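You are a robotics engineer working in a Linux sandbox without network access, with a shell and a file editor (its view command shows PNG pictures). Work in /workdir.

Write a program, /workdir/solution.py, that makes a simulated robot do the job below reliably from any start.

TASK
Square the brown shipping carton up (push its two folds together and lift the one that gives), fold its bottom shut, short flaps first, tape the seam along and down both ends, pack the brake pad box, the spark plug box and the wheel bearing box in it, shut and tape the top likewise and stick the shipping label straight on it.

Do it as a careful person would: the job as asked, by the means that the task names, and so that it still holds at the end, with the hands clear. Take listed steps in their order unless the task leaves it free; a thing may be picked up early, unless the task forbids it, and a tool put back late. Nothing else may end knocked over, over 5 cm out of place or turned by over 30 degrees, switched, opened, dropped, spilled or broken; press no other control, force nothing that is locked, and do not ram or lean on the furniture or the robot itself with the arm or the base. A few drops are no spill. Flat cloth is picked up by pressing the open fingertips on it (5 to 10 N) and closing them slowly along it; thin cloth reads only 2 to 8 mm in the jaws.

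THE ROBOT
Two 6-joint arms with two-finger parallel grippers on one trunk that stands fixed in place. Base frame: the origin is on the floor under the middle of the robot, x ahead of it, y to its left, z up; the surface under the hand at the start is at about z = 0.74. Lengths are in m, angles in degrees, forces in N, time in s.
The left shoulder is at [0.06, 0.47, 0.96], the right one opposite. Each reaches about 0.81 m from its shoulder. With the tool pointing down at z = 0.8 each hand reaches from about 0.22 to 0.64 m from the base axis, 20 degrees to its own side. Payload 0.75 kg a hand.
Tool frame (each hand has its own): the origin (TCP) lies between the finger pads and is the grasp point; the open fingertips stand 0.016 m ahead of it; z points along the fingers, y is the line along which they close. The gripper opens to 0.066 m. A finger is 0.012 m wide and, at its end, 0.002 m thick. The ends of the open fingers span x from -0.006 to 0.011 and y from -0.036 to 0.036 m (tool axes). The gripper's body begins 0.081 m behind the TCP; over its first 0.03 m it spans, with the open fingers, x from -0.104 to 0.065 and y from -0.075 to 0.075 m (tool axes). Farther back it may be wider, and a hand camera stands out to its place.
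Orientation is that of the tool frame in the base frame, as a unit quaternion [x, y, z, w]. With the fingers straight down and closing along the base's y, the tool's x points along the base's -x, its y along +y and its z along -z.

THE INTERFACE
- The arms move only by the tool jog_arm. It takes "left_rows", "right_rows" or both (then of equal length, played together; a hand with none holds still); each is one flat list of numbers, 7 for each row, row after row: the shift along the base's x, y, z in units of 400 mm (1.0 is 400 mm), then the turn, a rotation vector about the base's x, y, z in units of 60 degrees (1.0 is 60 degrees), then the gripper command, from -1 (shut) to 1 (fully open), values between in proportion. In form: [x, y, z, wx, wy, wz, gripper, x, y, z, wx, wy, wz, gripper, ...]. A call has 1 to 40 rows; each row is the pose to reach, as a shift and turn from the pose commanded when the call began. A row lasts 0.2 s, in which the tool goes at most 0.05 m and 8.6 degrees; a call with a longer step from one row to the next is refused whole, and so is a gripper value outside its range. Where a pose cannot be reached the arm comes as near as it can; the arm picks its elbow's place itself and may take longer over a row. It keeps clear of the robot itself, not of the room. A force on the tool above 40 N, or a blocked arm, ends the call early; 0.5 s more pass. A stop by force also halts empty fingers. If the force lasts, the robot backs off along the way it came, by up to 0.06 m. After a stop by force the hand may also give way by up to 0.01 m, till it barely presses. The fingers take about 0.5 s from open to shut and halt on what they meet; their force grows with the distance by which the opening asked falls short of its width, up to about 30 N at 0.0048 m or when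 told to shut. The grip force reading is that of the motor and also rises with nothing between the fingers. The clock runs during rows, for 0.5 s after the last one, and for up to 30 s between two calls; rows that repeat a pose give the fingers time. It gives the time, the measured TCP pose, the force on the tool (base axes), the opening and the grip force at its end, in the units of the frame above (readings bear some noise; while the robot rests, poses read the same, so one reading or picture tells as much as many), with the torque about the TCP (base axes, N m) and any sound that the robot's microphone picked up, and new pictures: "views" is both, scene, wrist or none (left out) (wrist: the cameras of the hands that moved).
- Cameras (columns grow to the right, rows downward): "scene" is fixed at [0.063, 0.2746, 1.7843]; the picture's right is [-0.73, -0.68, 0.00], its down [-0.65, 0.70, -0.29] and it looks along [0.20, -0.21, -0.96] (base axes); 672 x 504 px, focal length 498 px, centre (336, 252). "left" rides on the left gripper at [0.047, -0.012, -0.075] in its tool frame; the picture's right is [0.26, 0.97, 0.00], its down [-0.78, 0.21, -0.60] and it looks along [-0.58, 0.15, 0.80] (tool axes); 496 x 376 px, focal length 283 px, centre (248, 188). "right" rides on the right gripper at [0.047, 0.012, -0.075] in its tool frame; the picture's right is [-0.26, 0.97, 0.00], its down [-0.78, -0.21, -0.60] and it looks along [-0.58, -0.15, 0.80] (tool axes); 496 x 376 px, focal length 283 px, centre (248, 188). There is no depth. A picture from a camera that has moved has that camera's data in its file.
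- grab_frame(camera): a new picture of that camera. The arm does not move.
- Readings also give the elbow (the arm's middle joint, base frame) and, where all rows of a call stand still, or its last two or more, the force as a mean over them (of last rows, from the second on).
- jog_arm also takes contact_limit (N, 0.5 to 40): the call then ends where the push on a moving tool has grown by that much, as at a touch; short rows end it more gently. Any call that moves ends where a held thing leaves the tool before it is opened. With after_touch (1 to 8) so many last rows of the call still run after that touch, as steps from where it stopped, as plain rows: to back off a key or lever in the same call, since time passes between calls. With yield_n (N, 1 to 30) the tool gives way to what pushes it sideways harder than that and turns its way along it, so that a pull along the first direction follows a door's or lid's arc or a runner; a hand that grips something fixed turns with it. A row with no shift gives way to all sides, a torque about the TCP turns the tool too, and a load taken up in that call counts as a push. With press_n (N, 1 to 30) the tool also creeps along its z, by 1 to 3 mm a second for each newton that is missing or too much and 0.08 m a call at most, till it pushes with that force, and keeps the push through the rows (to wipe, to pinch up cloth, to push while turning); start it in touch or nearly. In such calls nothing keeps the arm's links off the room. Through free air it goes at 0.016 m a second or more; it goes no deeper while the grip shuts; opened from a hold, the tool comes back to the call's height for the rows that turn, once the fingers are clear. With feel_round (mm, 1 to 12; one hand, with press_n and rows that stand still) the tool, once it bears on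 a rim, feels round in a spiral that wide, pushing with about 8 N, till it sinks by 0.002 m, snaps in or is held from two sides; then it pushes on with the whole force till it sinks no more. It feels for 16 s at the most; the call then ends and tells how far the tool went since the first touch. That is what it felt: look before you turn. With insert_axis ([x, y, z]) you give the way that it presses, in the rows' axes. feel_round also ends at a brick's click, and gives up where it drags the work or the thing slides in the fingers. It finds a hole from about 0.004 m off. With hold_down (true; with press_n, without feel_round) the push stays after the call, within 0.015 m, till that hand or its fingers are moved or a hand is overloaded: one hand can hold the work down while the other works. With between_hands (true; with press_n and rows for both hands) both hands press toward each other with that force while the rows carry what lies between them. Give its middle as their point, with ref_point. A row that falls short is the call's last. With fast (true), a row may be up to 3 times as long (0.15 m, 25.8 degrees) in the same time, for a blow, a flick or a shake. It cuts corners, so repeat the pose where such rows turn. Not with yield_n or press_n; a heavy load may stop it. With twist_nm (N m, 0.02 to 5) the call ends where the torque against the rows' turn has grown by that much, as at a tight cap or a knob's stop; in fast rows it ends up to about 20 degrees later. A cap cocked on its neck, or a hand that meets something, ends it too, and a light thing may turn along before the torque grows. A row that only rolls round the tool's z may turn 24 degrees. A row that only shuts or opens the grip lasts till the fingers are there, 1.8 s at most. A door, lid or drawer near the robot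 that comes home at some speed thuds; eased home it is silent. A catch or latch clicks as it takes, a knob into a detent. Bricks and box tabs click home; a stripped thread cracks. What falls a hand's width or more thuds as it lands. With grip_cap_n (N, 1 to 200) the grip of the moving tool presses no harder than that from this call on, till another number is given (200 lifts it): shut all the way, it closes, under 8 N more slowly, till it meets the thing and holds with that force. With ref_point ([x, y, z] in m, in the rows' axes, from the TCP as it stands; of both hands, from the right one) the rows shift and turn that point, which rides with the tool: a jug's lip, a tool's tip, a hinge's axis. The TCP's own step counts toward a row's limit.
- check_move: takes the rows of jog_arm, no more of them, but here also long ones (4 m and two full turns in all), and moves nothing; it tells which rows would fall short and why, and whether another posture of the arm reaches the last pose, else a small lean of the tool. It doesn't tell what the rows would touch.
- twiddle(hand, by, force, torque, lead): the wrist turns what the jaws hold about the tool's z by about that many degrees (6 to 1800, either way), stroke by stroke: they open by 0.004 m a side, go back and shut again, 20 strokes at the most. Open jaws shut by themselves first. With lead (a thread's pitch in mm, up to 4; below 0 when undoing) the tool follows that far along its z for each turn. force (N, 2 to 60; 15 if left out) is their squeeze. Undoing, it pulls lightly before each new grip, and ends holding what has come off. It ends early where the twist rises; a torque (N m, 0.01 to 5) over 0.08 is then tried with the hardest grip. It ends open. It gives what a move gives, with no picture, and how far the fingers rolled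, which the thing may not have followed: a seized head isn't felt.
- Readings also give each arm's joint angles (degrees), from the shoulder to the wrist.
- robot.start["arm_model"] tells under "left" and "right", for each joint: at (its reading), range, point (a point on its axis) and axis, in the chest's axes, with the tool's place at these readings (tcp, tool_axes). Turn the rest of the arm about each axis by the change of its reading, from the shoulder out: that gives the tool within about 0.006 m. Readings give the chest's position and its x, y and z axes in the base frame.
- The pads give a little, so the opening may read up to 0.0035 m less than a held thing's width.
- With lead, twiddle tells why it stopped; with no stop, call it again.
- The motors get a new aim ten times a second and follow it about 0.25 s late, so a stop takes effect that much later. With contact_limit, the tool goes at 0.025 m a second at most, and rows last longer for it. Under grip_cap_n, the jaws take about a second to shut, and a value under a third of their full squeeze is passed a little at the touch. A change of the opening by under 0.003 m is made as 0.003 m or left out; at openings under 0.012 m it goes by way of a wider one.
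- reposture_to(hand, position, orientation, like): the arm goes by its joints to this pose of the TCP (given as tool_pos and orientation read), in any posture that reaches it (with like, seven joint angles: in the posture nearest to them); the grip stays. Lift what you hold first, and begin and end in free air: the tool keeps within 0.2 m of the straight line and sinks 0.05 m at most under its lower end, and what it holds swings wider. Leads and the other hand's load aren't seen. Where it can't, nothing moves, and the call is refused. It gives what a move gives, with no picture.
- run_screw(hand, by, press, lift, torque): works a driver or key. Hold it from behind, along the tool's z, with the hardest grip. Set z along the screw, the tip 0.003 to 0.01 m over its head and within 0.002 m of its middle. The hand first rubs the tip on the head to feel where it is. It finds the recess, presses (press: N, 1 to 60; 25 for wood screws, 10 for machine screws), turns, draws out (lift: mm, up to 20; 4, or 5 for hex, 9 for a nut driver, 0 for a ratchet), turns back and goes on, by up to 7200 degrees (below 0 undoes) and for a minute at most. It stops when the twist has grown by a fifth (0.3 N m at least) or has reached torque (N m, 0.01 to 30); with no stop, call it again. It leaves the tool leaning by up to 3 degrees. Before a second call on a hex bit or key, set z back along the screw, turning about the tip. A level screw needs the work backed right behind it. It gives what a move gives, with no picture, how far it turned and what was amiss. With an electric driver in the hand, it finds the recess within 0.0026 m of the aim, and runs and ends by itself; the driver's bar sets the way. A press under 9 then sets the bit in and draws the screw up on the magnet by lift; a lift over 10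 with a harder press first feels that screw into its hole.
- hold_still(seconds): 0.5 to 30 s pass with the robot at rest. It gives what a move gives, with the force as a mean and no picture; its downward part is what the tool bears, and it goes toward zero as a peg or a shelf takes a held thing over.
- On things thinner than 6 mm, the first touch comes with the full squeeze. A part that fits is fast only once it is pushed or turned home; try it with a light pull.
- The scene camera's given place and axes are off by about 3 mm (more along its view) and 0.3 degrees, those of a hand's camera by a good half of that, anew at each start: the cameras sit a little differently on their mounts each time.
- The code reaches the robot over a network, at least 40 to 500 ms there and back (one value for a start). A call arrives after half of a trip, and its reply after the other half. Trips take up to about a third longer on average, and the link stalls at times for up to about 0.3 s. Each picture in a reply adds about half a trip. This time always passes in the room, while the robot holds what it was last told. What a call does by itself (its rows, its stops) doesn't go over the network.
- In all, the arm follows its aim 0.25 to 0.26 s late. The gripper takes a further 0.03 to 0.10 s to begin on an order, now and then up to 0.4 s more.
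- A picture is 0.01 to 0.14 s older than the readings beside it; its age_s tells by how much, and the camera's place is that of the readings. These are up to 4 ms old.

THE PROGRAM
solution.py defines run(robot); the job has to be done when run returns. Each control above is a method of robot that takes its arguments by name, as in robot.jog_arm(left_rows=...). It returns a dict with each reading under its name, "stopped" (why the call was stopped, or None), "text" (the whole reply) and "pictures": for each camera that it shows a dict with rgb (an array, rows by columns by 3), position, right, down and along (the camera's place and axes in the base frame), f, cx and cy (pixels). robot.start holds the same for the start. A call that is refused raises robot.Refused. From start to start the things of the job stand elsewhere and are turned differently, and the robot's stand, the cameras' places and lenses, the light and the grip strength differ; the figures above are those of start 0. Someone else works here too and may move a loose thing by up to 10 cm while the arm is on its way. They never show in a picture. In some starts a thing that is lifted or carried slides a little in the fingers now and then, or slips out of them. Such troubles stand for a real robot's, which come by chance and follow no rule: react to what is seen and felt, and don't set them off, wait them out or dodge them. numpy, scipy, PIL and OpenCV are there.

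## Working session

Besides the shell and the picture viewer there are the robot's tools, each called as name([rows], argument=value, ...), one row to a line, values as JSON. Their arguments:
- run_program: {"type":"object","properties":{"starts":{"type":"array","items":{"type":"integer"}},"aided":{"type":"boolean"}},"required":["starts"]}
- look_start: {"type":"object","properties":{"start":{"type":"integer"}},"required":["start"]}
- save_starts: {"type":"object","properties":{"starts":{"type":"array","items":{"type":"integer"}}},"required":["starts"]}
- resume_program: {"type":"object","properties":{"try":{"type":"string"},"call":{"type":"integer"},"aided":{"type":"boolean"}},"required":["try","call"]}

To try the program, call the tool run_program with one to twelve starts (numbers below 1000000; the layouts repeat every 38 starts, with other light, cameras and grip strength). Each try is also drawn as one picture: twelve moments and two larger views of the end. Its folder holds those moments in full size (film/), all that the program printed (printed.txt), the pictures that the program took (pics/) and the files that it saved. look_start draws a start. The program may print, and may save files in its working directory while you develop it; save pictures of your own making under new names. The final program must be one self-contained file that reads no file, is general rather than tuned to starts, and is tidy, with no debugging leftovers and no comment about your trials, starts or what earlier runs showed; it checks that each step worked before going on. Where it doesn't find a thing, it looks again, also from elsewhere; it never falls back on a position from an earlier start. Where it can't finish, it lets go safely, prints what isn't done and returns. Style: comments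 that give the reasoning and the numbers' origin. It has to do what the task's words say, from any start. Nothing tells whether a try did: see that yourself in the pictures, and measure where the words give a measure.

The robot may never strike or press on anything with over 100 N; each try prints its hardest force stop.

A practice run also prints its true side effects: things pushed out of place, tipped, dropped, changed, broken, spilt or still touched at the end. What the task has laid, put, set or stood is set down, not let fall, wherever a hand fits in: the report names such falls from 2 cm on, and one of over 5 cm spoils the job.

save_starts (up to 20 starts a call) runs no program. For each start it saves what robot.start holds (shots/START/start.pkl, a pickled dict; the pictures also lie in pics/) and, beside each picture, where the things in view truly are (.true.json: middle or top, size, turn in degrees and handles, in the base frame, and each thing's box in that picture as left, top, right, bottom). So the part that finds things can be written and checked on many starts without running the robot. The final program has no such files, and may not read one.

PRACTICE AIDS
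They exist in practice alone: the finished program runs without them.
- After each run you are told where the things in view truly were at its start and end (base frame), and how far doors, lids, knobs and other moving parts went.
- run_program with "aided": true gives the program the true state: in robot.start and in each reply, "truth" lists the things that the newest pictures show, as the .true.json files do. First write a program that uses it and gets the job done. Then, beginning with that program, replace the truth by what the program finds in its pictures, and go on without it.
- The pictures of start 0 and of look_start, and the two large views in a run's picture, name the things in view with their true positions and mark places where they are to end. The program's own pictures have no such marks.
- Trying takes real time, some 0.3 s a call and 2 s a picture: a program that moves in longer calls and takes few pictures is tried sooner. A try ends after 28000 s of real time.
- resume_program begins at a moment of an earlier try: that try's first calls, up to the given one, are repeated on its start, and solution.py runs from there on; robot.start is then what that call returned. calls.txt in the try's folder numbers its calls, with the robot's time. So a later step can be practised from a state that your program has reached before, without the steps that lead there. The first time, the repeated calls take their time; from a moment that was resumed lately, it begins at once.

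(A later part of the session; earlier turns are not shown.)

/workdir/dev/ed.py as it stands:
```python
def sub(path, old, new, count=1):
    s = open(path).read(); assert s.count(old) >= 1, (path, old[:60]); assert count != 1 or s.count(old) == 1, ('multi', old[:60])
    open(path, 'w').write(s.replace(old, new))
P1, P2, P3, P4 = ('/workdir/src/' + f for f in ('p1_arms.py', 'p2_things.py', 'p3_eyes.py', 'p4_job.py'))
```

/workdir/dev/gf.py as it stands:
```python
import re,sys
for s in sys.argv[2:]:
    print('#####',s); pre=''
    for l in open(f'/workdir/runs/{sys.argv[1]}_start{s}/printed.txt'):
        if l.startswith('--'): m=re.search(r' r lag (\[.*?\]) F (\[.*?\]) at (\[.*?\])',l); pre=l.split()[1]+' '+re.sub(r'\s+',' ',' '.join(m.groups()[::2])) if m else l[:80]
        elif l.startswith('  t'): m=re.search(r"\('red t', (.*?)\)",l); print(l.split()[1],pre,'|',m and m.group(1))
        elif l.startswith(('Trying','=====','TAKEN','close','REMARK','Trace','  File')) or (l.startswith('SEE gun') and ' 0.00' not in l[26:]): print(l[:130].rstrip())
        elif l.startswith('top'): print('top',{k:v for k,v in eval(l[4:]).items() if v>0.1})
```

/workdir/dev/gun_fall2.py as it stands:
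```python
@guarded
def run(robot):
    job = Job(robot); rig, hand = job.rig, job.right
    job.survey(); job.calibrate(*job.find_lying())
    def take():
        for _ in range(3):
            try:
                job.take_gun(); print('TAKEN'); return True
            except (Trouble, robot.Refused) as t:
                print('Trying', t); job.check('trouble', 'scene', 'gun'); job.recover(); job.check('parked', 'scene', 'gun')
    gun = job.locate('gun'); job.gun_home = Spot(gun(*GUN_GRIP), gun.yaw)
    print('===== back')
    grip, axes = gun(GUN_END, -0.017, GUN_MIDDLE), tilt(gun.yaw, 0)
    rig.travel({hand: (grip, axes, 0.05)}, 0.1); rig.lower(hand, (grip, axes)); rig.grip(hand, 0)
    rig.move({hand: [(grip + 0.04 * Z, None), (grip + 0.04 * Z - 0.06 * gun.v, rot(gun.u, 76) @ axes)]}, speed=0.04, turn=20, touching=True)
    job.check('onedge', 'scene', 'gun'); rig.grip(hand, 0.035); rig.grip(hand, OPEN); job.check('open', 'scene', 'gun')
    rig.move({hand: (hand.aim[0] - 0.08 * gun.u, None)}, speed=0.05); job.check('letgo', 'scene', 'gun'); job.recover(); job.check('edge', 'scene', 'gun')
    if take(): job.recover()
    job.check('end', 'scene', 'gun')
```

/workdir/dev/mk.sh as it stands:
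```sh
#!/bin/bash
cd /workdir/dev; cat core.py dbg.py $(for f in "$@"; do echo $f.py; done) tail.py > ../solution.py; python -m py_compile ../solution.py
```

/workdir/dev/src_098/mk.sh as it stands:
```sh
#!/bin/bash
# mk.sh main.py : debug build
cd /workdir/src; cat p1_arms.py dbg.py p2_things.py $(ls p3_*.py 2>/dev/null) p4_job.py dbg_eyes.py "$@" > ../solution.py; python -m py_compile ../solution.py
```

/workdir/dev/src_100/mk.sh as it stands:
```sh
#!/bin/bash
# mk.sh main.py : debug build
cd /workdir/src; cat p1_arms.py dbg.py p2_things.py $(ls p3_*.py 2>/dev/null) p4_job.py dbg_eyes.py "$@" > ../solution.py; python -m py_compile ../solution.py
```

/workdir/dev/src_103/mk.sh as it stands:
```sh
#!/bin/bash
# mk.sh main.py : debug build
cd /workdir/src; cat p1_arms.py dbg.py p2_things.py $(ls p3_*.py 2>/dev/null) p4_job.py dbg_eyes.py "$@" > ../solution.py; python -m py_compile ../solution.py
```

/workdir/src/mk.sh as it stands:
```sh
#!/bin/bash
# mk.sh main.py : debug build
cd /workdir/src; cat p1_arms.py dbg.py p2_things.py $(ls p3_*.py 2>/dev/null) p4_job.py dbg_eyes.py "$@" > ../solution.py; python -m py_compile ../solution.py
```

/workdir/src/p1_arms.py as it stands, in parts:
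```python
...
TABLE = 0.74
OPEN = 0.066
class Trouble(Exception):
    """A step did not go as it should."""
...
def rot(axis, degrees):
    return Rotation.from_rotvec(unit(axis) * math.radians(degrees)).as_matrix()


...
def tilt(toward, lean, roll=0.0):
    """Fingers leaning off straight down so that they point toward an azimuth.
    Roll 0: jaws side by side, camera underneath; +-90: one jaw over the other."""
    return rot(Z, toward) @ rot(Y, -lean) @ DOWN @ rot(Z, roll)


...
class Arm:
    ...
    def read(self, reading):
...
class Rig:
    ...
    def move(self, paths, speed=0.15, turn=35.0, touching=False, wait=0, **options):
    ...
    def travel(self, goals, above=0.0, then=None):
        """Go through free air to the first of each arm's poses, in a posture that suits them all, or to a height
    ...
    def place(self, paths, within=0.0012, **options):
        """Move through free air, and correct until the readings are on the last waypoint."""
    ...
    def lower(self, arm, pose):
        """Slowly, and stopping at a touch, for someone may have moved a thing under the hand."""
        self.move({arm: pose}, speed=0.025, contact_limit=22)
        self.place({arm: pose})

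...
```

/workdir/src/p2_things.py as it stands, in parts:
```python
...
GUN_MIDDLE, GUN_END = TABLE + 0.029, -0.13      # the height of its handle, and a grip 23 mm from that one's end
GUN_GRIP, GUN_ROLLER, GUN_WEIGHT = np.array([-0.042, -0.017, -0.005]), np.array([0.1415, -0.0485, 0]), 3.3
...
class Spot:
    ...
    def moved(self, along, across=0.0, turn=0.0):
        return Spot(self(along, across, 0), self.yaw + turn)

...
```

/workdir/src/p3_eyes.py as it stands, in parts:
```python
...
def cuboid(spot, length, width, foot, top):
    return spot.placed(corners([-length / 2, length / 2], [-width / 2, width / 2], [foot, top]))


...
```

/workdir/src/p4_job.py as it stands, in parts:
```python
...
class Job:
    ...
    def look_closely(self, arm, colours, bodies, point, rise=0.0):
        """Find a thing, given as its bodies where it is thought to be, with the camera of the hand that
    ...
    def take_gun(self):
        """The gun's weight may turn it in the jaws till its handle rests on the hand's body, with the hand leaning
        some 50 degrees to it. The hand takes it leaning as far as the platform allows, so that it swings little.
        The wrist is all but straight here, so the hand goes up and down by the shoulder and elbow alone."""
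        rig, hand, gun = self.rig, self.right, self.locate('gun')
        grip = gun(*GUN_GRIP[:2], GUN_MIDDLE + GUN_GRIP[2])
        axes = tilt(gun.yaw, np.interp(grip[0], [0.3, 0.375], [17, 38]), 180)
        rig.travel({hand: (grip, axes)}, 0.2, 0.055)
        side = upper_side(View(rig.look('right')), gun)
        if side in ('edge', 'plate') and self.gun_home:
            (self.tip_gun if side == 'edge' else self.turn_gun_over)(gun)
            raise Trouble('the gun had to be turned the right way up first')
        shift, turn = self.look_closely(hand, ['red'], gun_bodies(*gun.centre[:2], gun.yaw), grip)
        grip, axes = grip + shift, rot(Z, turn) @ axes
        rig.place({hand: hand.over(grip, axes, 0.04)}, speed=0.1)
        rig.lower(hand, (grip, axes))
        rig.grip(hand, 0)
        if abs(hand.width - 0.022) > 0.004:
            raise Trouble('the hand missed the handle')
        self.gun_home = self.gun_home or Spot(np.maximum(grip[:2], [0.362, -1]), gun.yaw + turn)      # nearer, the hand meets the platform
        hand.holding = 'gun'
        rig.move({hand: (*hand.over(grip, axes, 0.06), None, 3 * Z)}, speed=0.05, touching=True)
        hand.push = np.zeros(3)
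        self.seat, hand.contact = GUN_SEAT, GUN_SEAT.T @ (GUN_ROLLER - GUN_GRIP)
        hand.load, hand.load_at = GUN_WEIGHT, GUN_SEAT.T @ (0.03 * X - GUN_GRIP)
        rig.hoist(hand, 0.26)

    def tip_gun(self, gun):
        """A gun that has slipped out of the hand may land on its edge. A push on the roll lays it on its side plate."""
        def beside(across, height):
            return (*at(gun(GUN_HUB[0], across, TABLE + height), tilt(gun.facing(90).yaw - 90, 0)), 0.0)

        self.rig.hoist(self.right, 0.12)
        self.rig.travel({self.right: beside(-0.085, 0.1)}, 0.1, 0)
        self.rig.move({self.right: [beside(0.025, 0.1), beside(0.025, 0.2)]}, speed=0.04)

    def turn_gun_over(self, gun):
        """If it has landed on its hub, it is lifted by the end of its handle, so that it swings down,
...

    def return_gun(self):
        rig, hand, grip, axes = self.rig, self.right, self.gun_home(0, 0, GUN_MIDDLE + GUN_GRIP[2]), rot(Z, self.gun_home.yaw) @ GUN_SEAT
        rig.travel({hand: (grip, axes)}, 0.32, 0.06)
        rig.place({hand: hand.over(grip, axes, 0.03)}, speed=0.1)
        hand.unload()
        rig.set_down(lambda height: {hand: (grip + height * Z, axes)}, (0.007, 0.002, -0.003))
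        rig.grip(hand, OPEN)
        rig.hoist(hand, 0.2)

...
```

run_program(starts=[9,29], aided=true)

```text
start 9: the program ran to its end; ended at 212 s after 88 calls; force stops 0; side effects: none; picture: runs/112_start9/film.png
truly, at the start (base frame, m): brown shipping carton middle [0.363, 0.169, 0.742], turned -78.0 degrees; brake pad box middle [0.427, 0.396, 0.755], turned -38.0 degrees; brown shipping carton inside top [0.32, 0.16, 0.828], turned -78.0 degrees; spark plug box middle [0.311, 0.361, 0.752], turned 68.0 degrees; wheel bearing box middle [0.264, -0.198, 0.752], turned -86.0 degrees; shipping label middle [0.559, 0.378, 0.815], turned -97.0 degrees; brown shipping carton back bottom flap middle [0.306, -0.016, 0.752], turned to 0.0 degrees (shut 90.0, open 0.0); brown shipping carton back wall middle [0.398, 0.003, 0.752], turned to 178.0 degrees (shut 90.0, open 0.0); label feeder middle [0.585, 0.374, 0.777], turned -97.0 degrees; brown shipping carton front bottom flap middle [0.272, 0.15, 0.742], turned to 0.0 degrees (shut 90.0, open 0.0); brown shipping carton left top flap middle [0.444, 0.222, 0.749], turned to 0.0 degrees (shut 90.0, open 0.0); brown shipping carton left wall middle [0.356, 0.203, 0.749], turned to 2.0 degrees (shut 90.0, open 0.0); brown shipping carton left bottom flap middle [0.268, 0.185, 0.749], turned to 0.0 degrees (shut 90.0, open 0.0); brown shipping carton back top flap middle [0.49, 0.022, 0.752], turned to 0.0 degrees (shut 90.0, open 0.0); brown shipping carton front top flap middle [0.455, 0.188, 0.742], turned to 0.0 degrees (shut 90.0, open 0.0)
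truly, at the end (base frame, m): brown shipping carton middle [0.363, 0.169, 0.742], turned -78.0 degrees; brake pad box middle [0.427, 0.396, 0.755], turned -38.0 degrees; brown shipping carton inside top [0.32, 0.16, 0.828], turned -78.0 degrees; spark plug box middle [0.311, 0.361, 0.752], turned 68.0 degrees; wheel bearing box middle [0.264, -0.198, 0.752], turned -86.0 degrees; shipping label middle [0.559, 0.378, 0.815], turned -97.0 degrees
truly, parts that move: brown shipping carton back bottom flap turns from 90 (shut) to 0 (open) degrees: 0 at the start, 0 to 0 on the way, 0 at the end; brown shipping carton back wall turns from 90 (shut) to 0 (open) degrees: 178 at the start, 178 to 178 on the way, 178 at the end; brown shipping carton front bottom flap turns from 90 (shut) to 0 (open) degrees: 0 at the start, 0 to 0 on the way, 0 at the end; brown shipping carton left top flap turns from 90 (shut) to 0 (open) degrees: 0 at the start, 0 to 0 on the way, 0 at the end; brown shipping carton left wall turns from 90 (shut) to 0 (open) degrees: 2 at the start, 2 to 2 on the way, 2 at the end; brown shipping carton left bottom flap turns from 90 (shut) to 0 (open) degrees: 0 at the start, 0 to 0 on the way, 0 at the end; brown shipping carton back top flap turns from 90 (shut) to 0 (open) degrees: 0 at the start, 0 to 0 on the way, 0 at the end; brown shipping carton front top flap turns from 90 (shut) to 0 (open) degrees: 0 at the start, 0 to 0 on the way, 0 at the end

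start 29: the program ran to its end; ended at 206 s after 89 calls; force stops 0; side effects: none; picture: runs/112_start29/film.png
truly, at the start (base frame, m): brown shipping carton middle [0.467, 0.087, 0.742], turned -94.0 degrees; brake pad box middle [0.437, 0.303, 0.755], turned 132.0 degrees; brown shipping carton inside top [0.423, 0.09, 0.828], turned -94.0 degrees; spark plug box middle [0.394, 0.446, 0.752], turned -49.0 degrees; wheel bearing box middle [0.307, -0.273, 0.752], turned -85.0 degrees; shipping label middle [0.592, 0.348, 0.815], turned -84.0 degrees; brown shipping carton back bottom flap middle [0.36, -0.075, 0.752], turned to 0.0 degrees (shut 90.0, open 0.0); brown shipping carton back wall middle [0.454, -0.083, 0.752], turned to 178.0 degrees (shut 90.0, open 0.0); brown shipping carton front bottom flap middle [0.373, 0.094, 0.742], turned to 0.0 degrees (shut 90.0, open 0.0); brown shipping carton left bottom flap middle [0.38, 0.129, 0.749], turned to 0.0 degrees (shut 90.0, open 0.0); brown shipping carton back top flap middle [0.547, -0.09, 0.752], turned to 0.0 degrees (shut 90.0, open 0.0); brown shipping carton left wall middle [0.47, 0.122, 0.749], turned to 2.0 degrees (shut 90.0, open 0.0); brown shipping carton front top flap middle [0.561, 0.079, 0.742], turned to 0.0 degrees (shut 90.0, open 0.0); brown shipping carton left top flap middle [0.559, 0.115, 0.749], turned to 0.0 degrees (shut 90.0, open 0.0); label feeder middle [0.618, 0.351, 0.777], turned -84.0 degrees; red tape gun middle [0.518, -0.322, 0.769], turned 9.0 degrees
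truly, at the end (base frame, m): brake pad box middle [0.437, 0.303, 0.755], turned 132.0 degrees; brown shipping carton inside top [0.423, 0.09, 0.828], turned -94.0 degrees; spark plug box middle [0.394, 0.446, 0.752], turned -49.0 degrees; wheel bearing box middle [0.307, -0.274, 0.752], turned -85.0 degrees; shipping label middle [0.592, 0.348, 0.815], turned -84.0 degrees
truly, parts that move: brown shipping carton back bottom flap turns from 90 (shut) to 0 (open) degrees: 0 at the start, 0 to 0 on the way, 0 at the end; brown shipping carton back wall turns from 90 (shut) to 0 (open) degrees: 178 at the start, 178 to 178 on the way, 178 at the end; brown shipping carton front bottom flap turns from 90 (shut) to 0 (open) degrees: 0 at the start, 0 to 0 on the way, 0 at the end; brown shipping carton left bottom flap turns from 90 (shut) to 0 (open) degrees: 0 at the start, 0 to 0 on the way, 0 at the end; brown shipping carton back top flap turns from 90 (shut) to 0 (open) degrees: 0 at the start, 0 to 0 on the way, 0 at the end; brown shipping carton left wall turns from 90 (shut) to 0 (open) degrees: 2 at the start, 2 to 2 on the way, 2 at the end; brown shipping carton front top flap turns from 90 (shut) to 0 (open) degrees: 0 at the start, 0 to 0 on the way, 0 at the end; brown shipping carton left top flap turns from 90 (shut) to 0 (open) degrees: 0 at the start, 0 to 0 on the way, 0 at the end
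```

```bash
cd /workdir; for s in 9 29; do python dev/gf.py 112 $s | sed -n '/= back/,$p' | grep -v parked | head -30; done
```

```text
===== back
129.9 onedge [2 0 4] [ 0.38 -0.328 0.802] | [0.51, -0.318, 0.814], 11.0, 75
134.0 open [-2 0 1] [ 0.383 -0.328 0.804] | [0.512, -0.321, 0.804], 12.0, 76
136.4 letgo [0 0 0] [ 0.304 -0.337 0.805] | [0.433, -0.33, 0.805], 11.0, 76
146.2 edge [0 0 0] [ 0.22 -0.58 1.046] | None
SEE gun (0.4124,-0.3157,-10.5) 0.99
top {'red': 0.57}
close 5 8 0 0.1 0.67
TAKEN
REMARK 203.0 ["right hand out of reach, approached as far as the arm can: row 14 (row 14: the arm can't take that pose from this p
211.5 end [0 0 0] [ 0.22 -0.581 1.043] | None
===== back
126.5 onedge [1 0 2] [ 0.403 -0.411 0.803] | [0.531, -0.379, 0.815], 16.0, 75
130.0 open [-1 1 0] [ 0.406 -0.412 0.805] | [0.531, -0.382, 0.805], 18.0, 76
132.2 letgo [0 0 0] [ 0.326 -0.423 0.804] | [0.452, -0.398, 0.804], 16.0, 76
141.9 edge [0 0 0] [ 0.22 -0.578 1.047] | [0.442, -0.328, 0.774], -16.0, 5
SEE gun (0.4484,-0.3358,-12.6) 0.98 err 6 -8 3
REMARK 152.8 ["right hand out of reach, approached as far as the arm can: row 5 (row 5: the arm can't take that pose from this pos
REMARK 153.6 ["right hand out of reach, approached as far as the arm can: row 1 (row 1: the arm can't take that pose from this pos
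top {'red': 0.72}
close -7 1 0 -1.9 0.62
TAKEN
206.1 end [0 0 0] [ 0.219 -0.578 1.042] | None
```

```bash
cd /workdir; sed -i 's/(grip + 0.04 \* Z - 0.06 \* gun.v, rot(gun.u, 76) @ axes)/(grip + 0.056 * Z - 0.03 * gun.v, rot(gun.u, 92) @ axes)/; s/(hand.aim\[0\] - 0.08 \* gun.u, None)}, speed=0.05)/(hand.aim[0] - 0.09 * gun.v, None)}, speed=0.24)/; s/gun(GUN_END, -0.017, GUN_MIDDLE)/gun(GUN_END, -0.017, GUN_MIDDLE + 0.006)/' dev/gun_fall2.py; src/mk.sh /workdir/dev/gun_fall2.py
```

```text
(no output)
```

run_program(starts=[9], aided=true)

```text
start 9: the program ran to its end; ended at 292 s after 111 calls; force stops 0; side effects: none; picture: runs/113_start9/film.png
truly, at the start (base frame, m): brown shipping carton middle [0.363, 0.169, 0.742], turned -78.0 degrees; brake pad box middle [0.427, 0.396, 0.755], turned -38.0 degrees; brown shipping carton inside top [0.32, 0.16, 0.828], turned -78.0 degrees; spark plug box middle [0.311, 0.361, 0.752], turned 68.0 degrees; wheel bearing box middle [0.264, -0.198, 0.752], turned -86.0 degrees; shipping label middle [0.559, 0.378, 0.815], turned -97.0 degrees; brown shipping carton back bottom flap middle [0.306, -0.016, 0.752], turned to 0.0 degrees (shut 90.0, open 0.0); brown shipping carton back wall middle [0.398, 0.003, 0.752], turned to 178.0 degrees (shut 90.0, open 0.0); label feeder middle [0.585, 0.374, 0.777], turned -97.0 degrees; brown shipping carton front bottom flap middle [0.272, 0.15, 0.742], turned to 0.0 degrees (shut 90.0, open 0.0); brown shipping carton left top flap middle [0.444, 0.222, 0.749], turned to 0.0 degrees (shut 90.0, open 0.0); brown shipping carton left wall middle [0.356, 0.203, 0.749], turned to 2.0 degrees (shut 90.0, open 0.0); brown shipping carton left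 bottom flap middle [0.268, 0.185, 0.749], turned to 0.0 degrees (shut 90.0, open 0.0); brown shipping carton back top flap middle [0.49, 0.022, 0.752], turned to 0.0 degrees (shut 90.0, open 0.0); brown shipping carton front top flap middle [0.455, 0.188, 0.742], turned to 0.0 degrees (shut 90.0, open 0.0)
truly, at the end (base frame, m): brown shipping carton middle [0.36, 0.182, 0.742], turned -78.0 degrees; brake pad box middle [0.427, 0.396, 0.755], turned -38.0 degrees; brown shipping carton inside top [0.316, 0.173, 0.828], turned -78.0 degrees; spark plug box middle [0.311, 0.361, 0.752], turned 68.0 degrees; wheel bearing box middle [0.264, -0.198, 0.752], turned -86.0 degrees; shipping label middle [0.559, 0.378, 0.815], turned -97.0 degrees
truly, parts that move: brown shipping carton back bottom flap turns from 90 (shut) to 0 (open) degrees: 0 at the start, 0 to 0 on the way, 0 at the end; brown shipping carton back wall turns from 90 (shut) to 0 (open) degrees: 178 at the start, 178 to 178 on the way, 178 at the end; brown shipping carton front bottom flap turns from 90 (shut) to 0 (open) degrees: 0 at the start, 0 to 0 on the way, 0 at the end; brown shipping carton left top flap turns from 90 (shut) to 0 (open) degrees: 0 at the start, 0 to 0 on the way, 0 at the end; brown shipping carton left wall turns from 90 (shut) to 0 (open) degrees: 2 at the start, 2 to 2 on the way, 2 at the end; brown shipping carton left bottom flap turns from 90 (shut) to 0 (open) degrees: 0 at the start, 0 to 0 on the way, 0 at the end; brown shipping carton back top flap turns from 90 (shut) to 0 (open) degrees: 0 at the start, 0 to 0 on the way, 0 at the end; brown shipping carton front top flap turns from 90 (shut) to 0 (open) degrees: 0 at the start, 0 to 0 on the way,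 0 at the end
```

```bash
cd /workdir; for s in 9; do python dev/gf.py 113 $s | sed -n '/= back/,$p' | grep -v parked | head -30; done
```

```text
===== back
130.7 onedge [ 2 -2 4] [ 0.377 -0.297 0.828] | [0.505, -0.276, 0.838], 14.0, 91
134.9 open [ 1 -2 2] [ 0.378 -0.297 0.829] | [0.507, -0.274, 0.814], 15.0, 90
136.0 letgo [0 0 0] [ 0.388 -0.388 0.831] | [0.501, -0.325, 0.815], 33.0, 90
146.6 edge [0 0 0] [ 0.221 -0.58 1.048] | None
SEE gun (0.4940,-0.3128,33.4) 0.55
top {'card': 0.29, 'tape': 0.35}
Trying the gun had to be turned the right way up first
182.2 trouble [0 0 0] [ 0.511 -0.272 0.935] | [0.456, -0.287, 0.786], 56.0, 90
SEE gun (0.4532,-0.2584,56.2) 0.49 err -3 29 0
SEE gun (0.4525,-0.2630,54.7) 0.55 err -3 24 -1
top {'tape': 0.54, 'yellow': 0.12}
Trying the gun had to be turned the right way up first
240.8 trouble [0 0 0] [ 0.454 -0.22 0.934] | [0.404, -0.259, 0.786], 74.0, 90
SEE gun (0.3988,-0.2424,71.7) 0.69 err -5 17 -2
top {'card': 0.13, 'tape': 0.48}
Trying the gun had to be turned the right way up first
281.3 trouble [0 0 0] [ 0.385 -0.198 0.936] | [0.352, -0.243, 0.769], 76.0, 0
291.7 end [0 0 0] [ 0.219 -0.581 1.046] | None
```

```bash
cd /workdir; cat > /tmp/e.py <<'E'
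exec(open('/workdir/dev/ed.py').read())
s=open(P4).read(); i=s.index('    def tip_gun'); j=s.index('    def return_gun')
s=s[:i]+'''    def turn_gun_over(self, gun, on_edge):
        """A gun that has slipped out of the hand may land on its hub or its edge, with the end of its handle on
        the table. Lifted by that end it swings down, and it is laid out again the other way, in its own place."""
        rig, hand, width = self.rig, self.right, 0.028 if on_edge else 0.022
        handle = cuboid(gun.moved(-0.089, -0.017), 0.128, width, TABLE + 0.002, TABLE + 0.03)
        grip = gun(GUN_END, GUN_GRIP[1], TABLE + 0.021)
        rig.travel({hand: (grip, tilt(gun.yaw, 0, 180))}, 0.12)
        shift, turn = self.look_closely(hand, ['red'], [handle], grip)
        grip, axes = grip + shift, tilt(gun.yaw + turn, 0, 180)
        rig.place({hand: (grip + 0.04 * Z, axes, width + 0.022)}, speed=0.1)
        rig.lower(hand, (grip, axes))
        rig.grip(hand, 0)
        self.check('gripped', 'scene', 'gun')  # DEBUG
        rig.move({hand: (gun(0, GUN_GRIP[1], TABLE + 0.35), None)}, speed=0.08)
        self.check('hanging', 'scene', 'gun')  # DEBUG
        if hand.width < 0.01:
            raise Trouble('the hand has lost the handle')

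        def over(along, height, lean, roll=0):
            home = self.gun_home
            return home(GUN_END - GUN_GRIP[0] + along, 0, GUN_MIDDLE + height), rot(home.u, roll) @ tilt(home.yaw, lean)

        # Leaning the hand swings it past the plumb line. Its head then stays put while the hand comes down round it.
        way = [over(0.16, 0.32, 0), over(0.16, 0.32, 40), over(0.16, 0.28, 40), over(0.08, 0.245, 40), over(0, 0.18, 20), over(0, 0.05, 0)]
        grip, axes = over(0, 0.02, 0, 55) if on_edge else over(0, 0.005, 0)
        rig.travel({hand: way})
        rig.move({hand: way + [(grip, axes)]}, speed=0.06, turn=25, touching=True)
        self.check('laid', 'scene', 'gun')  # DEBUG
        rig.grip(hand, OPEN)
        rig.move({hand: (grip - 0.08 * axes[:, 2], None)}, speed=0.05)

'''+s[j:]
open(P4,'w').write(s)
sub(P4, "(self.tip_gun if side == 'edge' else self.turn_gun_over)(gun)", "self.turn_gun_over(gun, side == 'edge')")
E
python /tmp/e.py; src/mk.sh /workdir/dev/gun_fall2.py
```

```text
(no output)
```

run_program(starts=[9,29], aided=true)

```text
start 9: the program ran to its end; ended at 277 s after 115 calls; force stops 0; side effects: none; picture: runs/114_start9/film.png
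truly, at the start (base frame, m): brown shipping carton middle [0.363, 0.169, 0.742], turned -78.0 degrees; brake pad box middle [0.427, 0.396, 0.755], turned -38.0 degrees; brown shipping carton inside top [0.32, 0.16, 0.828], turned -78.0 degrees; spark plug box middle [0.311, 0.361, 0.752], turned 68.0 degrees; wheel bearing box middle [0.264, -0.198, 0.752], turned -86.0 degrees; shipping label middle [0.559, 0.378, 0.815], turned -97.0 degrees; brown shipping carton back bottom flap middle [0.306, -0.016, 0.752], turned to 0.0 degrees (shut 90.0, open 0.0); brown shipping carton back wall middle [0.398, 0.003, 0.752], turned to 178.0 degrees (shut 90.0, open 0.0); label feeder middle [0.585, 0.374, 0.777], turned -97.0 degrees; brown shipping carton front bottom flap middle [0.272, 0.15, 0.742], turned to 0.0 degrees (shut 90.0, open 0.0); brown shipping carton left top flap middle [0.444, 0.222, 0.749], turned to 0.0 degrees (shut 90.0, open 0.0); brown shipping carton left wall middle [0.356, 0.203, 0.749], turned to 2.0 degrees (shut 90.0, open 0.0); brown shipping carton left bottom flap middle [0.268, 0.185, 0.749], turned to 0.0 degrees (shut 90.0, open 0.0); brown shipping carton back top flap middle [0.49, 0.022, 0.752], turned to 0.0 degrees (shut 90.0, open 0.0); brown shipping carton front top flap middle [0.455, 0.188, 0.742], turned to 0.0 degrees (shut 90.0, open 0.0)
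truly, at the end (base frame, m): brown shipping carton middle [0.363, 0.169, 0.742], turned -78.0 degrees; brake pad box middle [0.427, 0.396, 0.755], turned -38.0 degrees; brown shipping carton inside top [0.32, 0.16, 0.828], turned -78.0 degrees; spark plug box middle [0.311, 0.361, 0.752], turned 68.0 degrees; wheel bearing box middle [0.264, -0.198, 0.752], turned -86.0 degrees; shipping label middle [0.559, 0.378, 0.815], turned -97.0 degrees
truly, parts that move: brown shipping carton back bottom flap turns from 90 (shut) to 0 (open) degrees: 0 at the start, 0 to 0 on the way, 0 at the end; brown shipping carton back wall turns from 90 (shut) to 0 (open) degrees: 178 at the start, 178 to 178 on the way, 178 at the end; brown shipping carton front bottom flap turns from 90 (shut) to 0 (open) degrees: 0 at the start, 0 to 0 on the way, 0 at the end; brown shipping carton left top flap turns from 90 (shut) to 0 (open) degrees: 0 at the start, 0 to 0 on the way, 0 at the end; brown shipping carton left wall turns from 90 (shut) to 0 (open) degrees: 2 at the start, 2 to 2 on the way, 2 at the end; brown shipping carton left bottom flap turns from 90 (shut) to 0 (open) degrees: 0 at the start, 0 to 0 on the way, 0 at the end; brown shipping carton back top flap turns from 90 (shut) to 0 (open) degrees: 0 at the start, 0 to 0 on the way, 0 at the end; brown shipping carton front top flap turns from 90 (shut) to 0 (open) degrees: 0 at the start, 0 to 0 on the way, 0 at the end

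start 29: the program ran to its end; ended at 262 s after 112 calls; force stops 0; side effects: none; picture: runs/114_start29/film.png
truly, at the start (base frame, m): brown shipping carton middle [0.467, 0.087, 0.742], turned -94.0 degrees; brake pad box middle [0.437, 0.303, 0.755], turned 132.0 degrees; brown shipping carton inside top [0.423, 0.09, 0.828], turned -94.0 degrees; spark plug box middle [0.394, 0.446, 0.752], turned -49.0 degrees; wheel bearing box middle [0.307, -0.273, 0.752], turned -85.0 degrees; shipping label middle [0.592, 0.348, 0.815], turned -84.0 degrees; brown shipping carton back bottom flap middle [0.36, -0.075, 0.752], turned to 0.0 degrees (shut 90.0, open 0.0); brown shipping carton back wall middle [0.454, -0.083, 0.752], turned to 178.0 degrees (shut 90.0, open 0.0); brown shipping carton front bottom flap middle [0.373, 0.094, 0.742], turned to 0.0 degrees (shut 90.0, open 0.0); brown shipping carton left bottom flap middle [0.38, 0.129, 0.749], turned to 0.0 degrees (shut 90.0, open 0.0); brown shipping carton back top flap middle [0.547, -0.09, 0.752], turned to 0.0 degrees (shut 90.0, open 0.0); brown shipping carton left wall middle [0.47, 0.122, 0.749], turned to 2.0 degrees (shut 90.0, open 0.0); brown shipping carton front top flap middle [0.561, 0.079, 0.742], turned to 0.0 degrees (shut 90.0, open 0.0); brown shipping carton left top flap middle [0.559, 0.115, 0.749], turned to 0.0 degrees (shut 90.0, open 0.0); label feeder middle [0.618, 0.351, 0.777], turned -84.0 degrees; red tape gun middle [0.518, -0.322, 0.769], turned 9.0 degrees
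truly, at the end (base frame, m): brake pad box middle [0.437, 0.303, 0.755], turned 132.0 degrees; brown shipping carton inside top [0.423, 0.09, 0.828], turned -94.0 degrees; spark plug box middle [0.394, 0.446, 0.752], turned -49.0 degrees; wheel bearing box middle [0.307, -0.273, 0.752], turned -85.0 degrees; shipping label middle [0.592, 0.348, 0.815], turned -84.0 degrees
truly, parts that move: brown shipping carton back bottom flap turns from 90 (shut) to 0 (open) degrees: 0 at the start, 0 to 0 on the way, 0 at the end; brown shipping carton back wall turns from 90 (shut) to 0 (open) degrees: 178 at the start, 178 to 178 on the way, 178 at the end; brown shipping carton front bottom flap turns from 90 (shut) to 0 (open) degrees: 0 at the start, 0 to 0 on the way, 0 at the end; brown shipping carton left bottom flap turns from 90 (shut) to 0 (open) degrees: 0 at the start, 0 to 0 on the way, 0 at the end; brown shipping carton back top flap turns from 90 (shut) to 0 (open) degrees: 0 at the start, 0 to 0 on the way, 0 at the end; brown shipping carton left wall turns from 90 (shut) to 0 (open) degrees: 2 at the start, 2 to 2 on the way, 2 at the end; brown shipping carton front top flap turns from 90 (shut) to 0 (open) degrees: 0 at the start, 0 to 0 on the way, 0 at the end; brown shipping carton left top flap turns from 90 (shut) to 0 (open) degrees: 0 at the start, 0 to 0 on the way, 0 at the end
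```

```bash
cd /workdir; for s in 9 29; do python dev/gf.py 114 $s | sed -n '/= back/,$p' | grep -v parked | head -30; done
```

```text
===== back
129.2 onedge [ 2 -1 4] [ 0.377 -0.298 0.828] | [0.505, -0.278, 0.839], 14.0, 90
133.4 open [ 0 -1 3] [ 0.379 -0.298 0.829] | [0.507, -0.276, 0.814], 15.0, 90
134.5 letgo [0 0 0] [ 0.39 -0.391 0.831] | [0.502, -0.329, 0.815], 33.0, 90
144.9 edge [0 0 0] [ 0.221 -0.58 1.047] | None
SEE gun (0.5151,-0.3012,32.8) 0.55
REMARK 155.6 ["right hand out of reach, approached as far as the arm can: row 14 (row 14: the arm can't take that pose from this p
top {'card': 0.27, 'tape': 0.33}
REMARK 164.4 ["right hand out of reach, approached as far as the arm can: row 17 (row 17: the arm can't take that pose from this p
close 12 -2 0 6.6 0.62
179.7 gripped [0 0 0] [ 0.428 -0.388 0.746] | [0.518, -0.322, 0.786], 36.0, 90
185.0 hanging [0 0 0] [ 0.524 -0.317 1.068] | [0.559, -0.293, 0.958], 38.0, 90
201.4 laid [-1 1 -5] [ 0.377 -0.272 0.786] | [0.493, -0.278, 0.792], -3.0, 35
Trying the gun had to be turned the right way up first
205.6 trouble [0 0 0] [ 0.382 -0.335 0.829] | [0.496, -0.296, 0.769], 1.0, 0
SEE gun (0.4949,-0.2903,3.2) 0.99
top {'red': 0.6}
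close 4 9 0 -0.7 0.62
TAKEN
276.6 end [0 0 0] [ 0.219 -0.58 1.044] | None
===== back
124.8 onedge [2 1 4] [ 0.397 -0.382 0.828] | [0.519, -0.337, 0.829], 22.0, 92
128.3 open [0 1 1] [ 0.399 -0.383 0.83 ] | [0.519, -0.336, 0.815], 22.0, 90
129.3 letgo [0 0 0] [ 0.414 -0.472 0.832] | [0.518, -0.392, 0.817], 41.0, 90
140.2 edge [0 0 0] [ 0.221 -0.579 1.047] | None
SEE gun (0.5474,-0.3593,42.6) 0.56
top {'tape': 0.62}
close -3 -5 0 4.4 0.62
165.2 gripped [0 0 0] [ 0.46 -0.466 0.745] | [0.552, -0.369, 0.786], 46.0, 90
170.5 hanging [0 0 0] [ 0.558 -0.372 1.067] | [0.586, -0.339, 0.95], 26.0, 88
189.6 laid [-3 0 3] [ 0.397 -0.355 0.778] | [0.525, -0.341, 0.79], -3.0, 35
Trying the gun had to be turned the right way up first
193.7 trouble [0 0 0] [ 0.407 -0.417 0.822] | [0.527, -0.357, 0.769], -10.0, 0
SEE gun (0.5304,-0.3629,-7.9) 1.00
top {'red': 0.78}
close -9 -4 0 -1.2 0.86
TAKEN
262.2 end [0 0 0] [ 0.22 -0.579 1.044] | None
```

```bash
cd /workdir && ls && cat src/mk.sh && cat src/final.sh && wc src/*.py
```

```text
__pycache__
dev
keep
pics
runs
shots
solution.py
src
start0
#!/bin/bash
# mk.sh main.py : debug build
cd /workdir/src; cat p1_arms.py dbg.py p2_things.py $(ls p3_*.py 2>/dev/null) p4_job.py dbg_eyes.py "$@" > ../solution.py; python -m py_compile ../solution.py
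#!/bin/bash
# the final build: no debugging lines
cd /workdir/src; cat head.py p1_arms.py p2_things.py p3_eyes.py p4_job.py | grep -v '# DEBUG$' > ../solution.py; python -m py_compile ../solution.py
    48    309   2689 src/dbg.py
    49    641   4251 src/dbg_eyes.py
     7     84    440 src/head.py
   445   2814  22094 src/p1_arms.py
   111    773   5589 src/p2_things.py
   451   3638  27719 src/p3_eyes.py
  1016   6968  57695 src/p4_job.py
  2127  15227 120477 total
```

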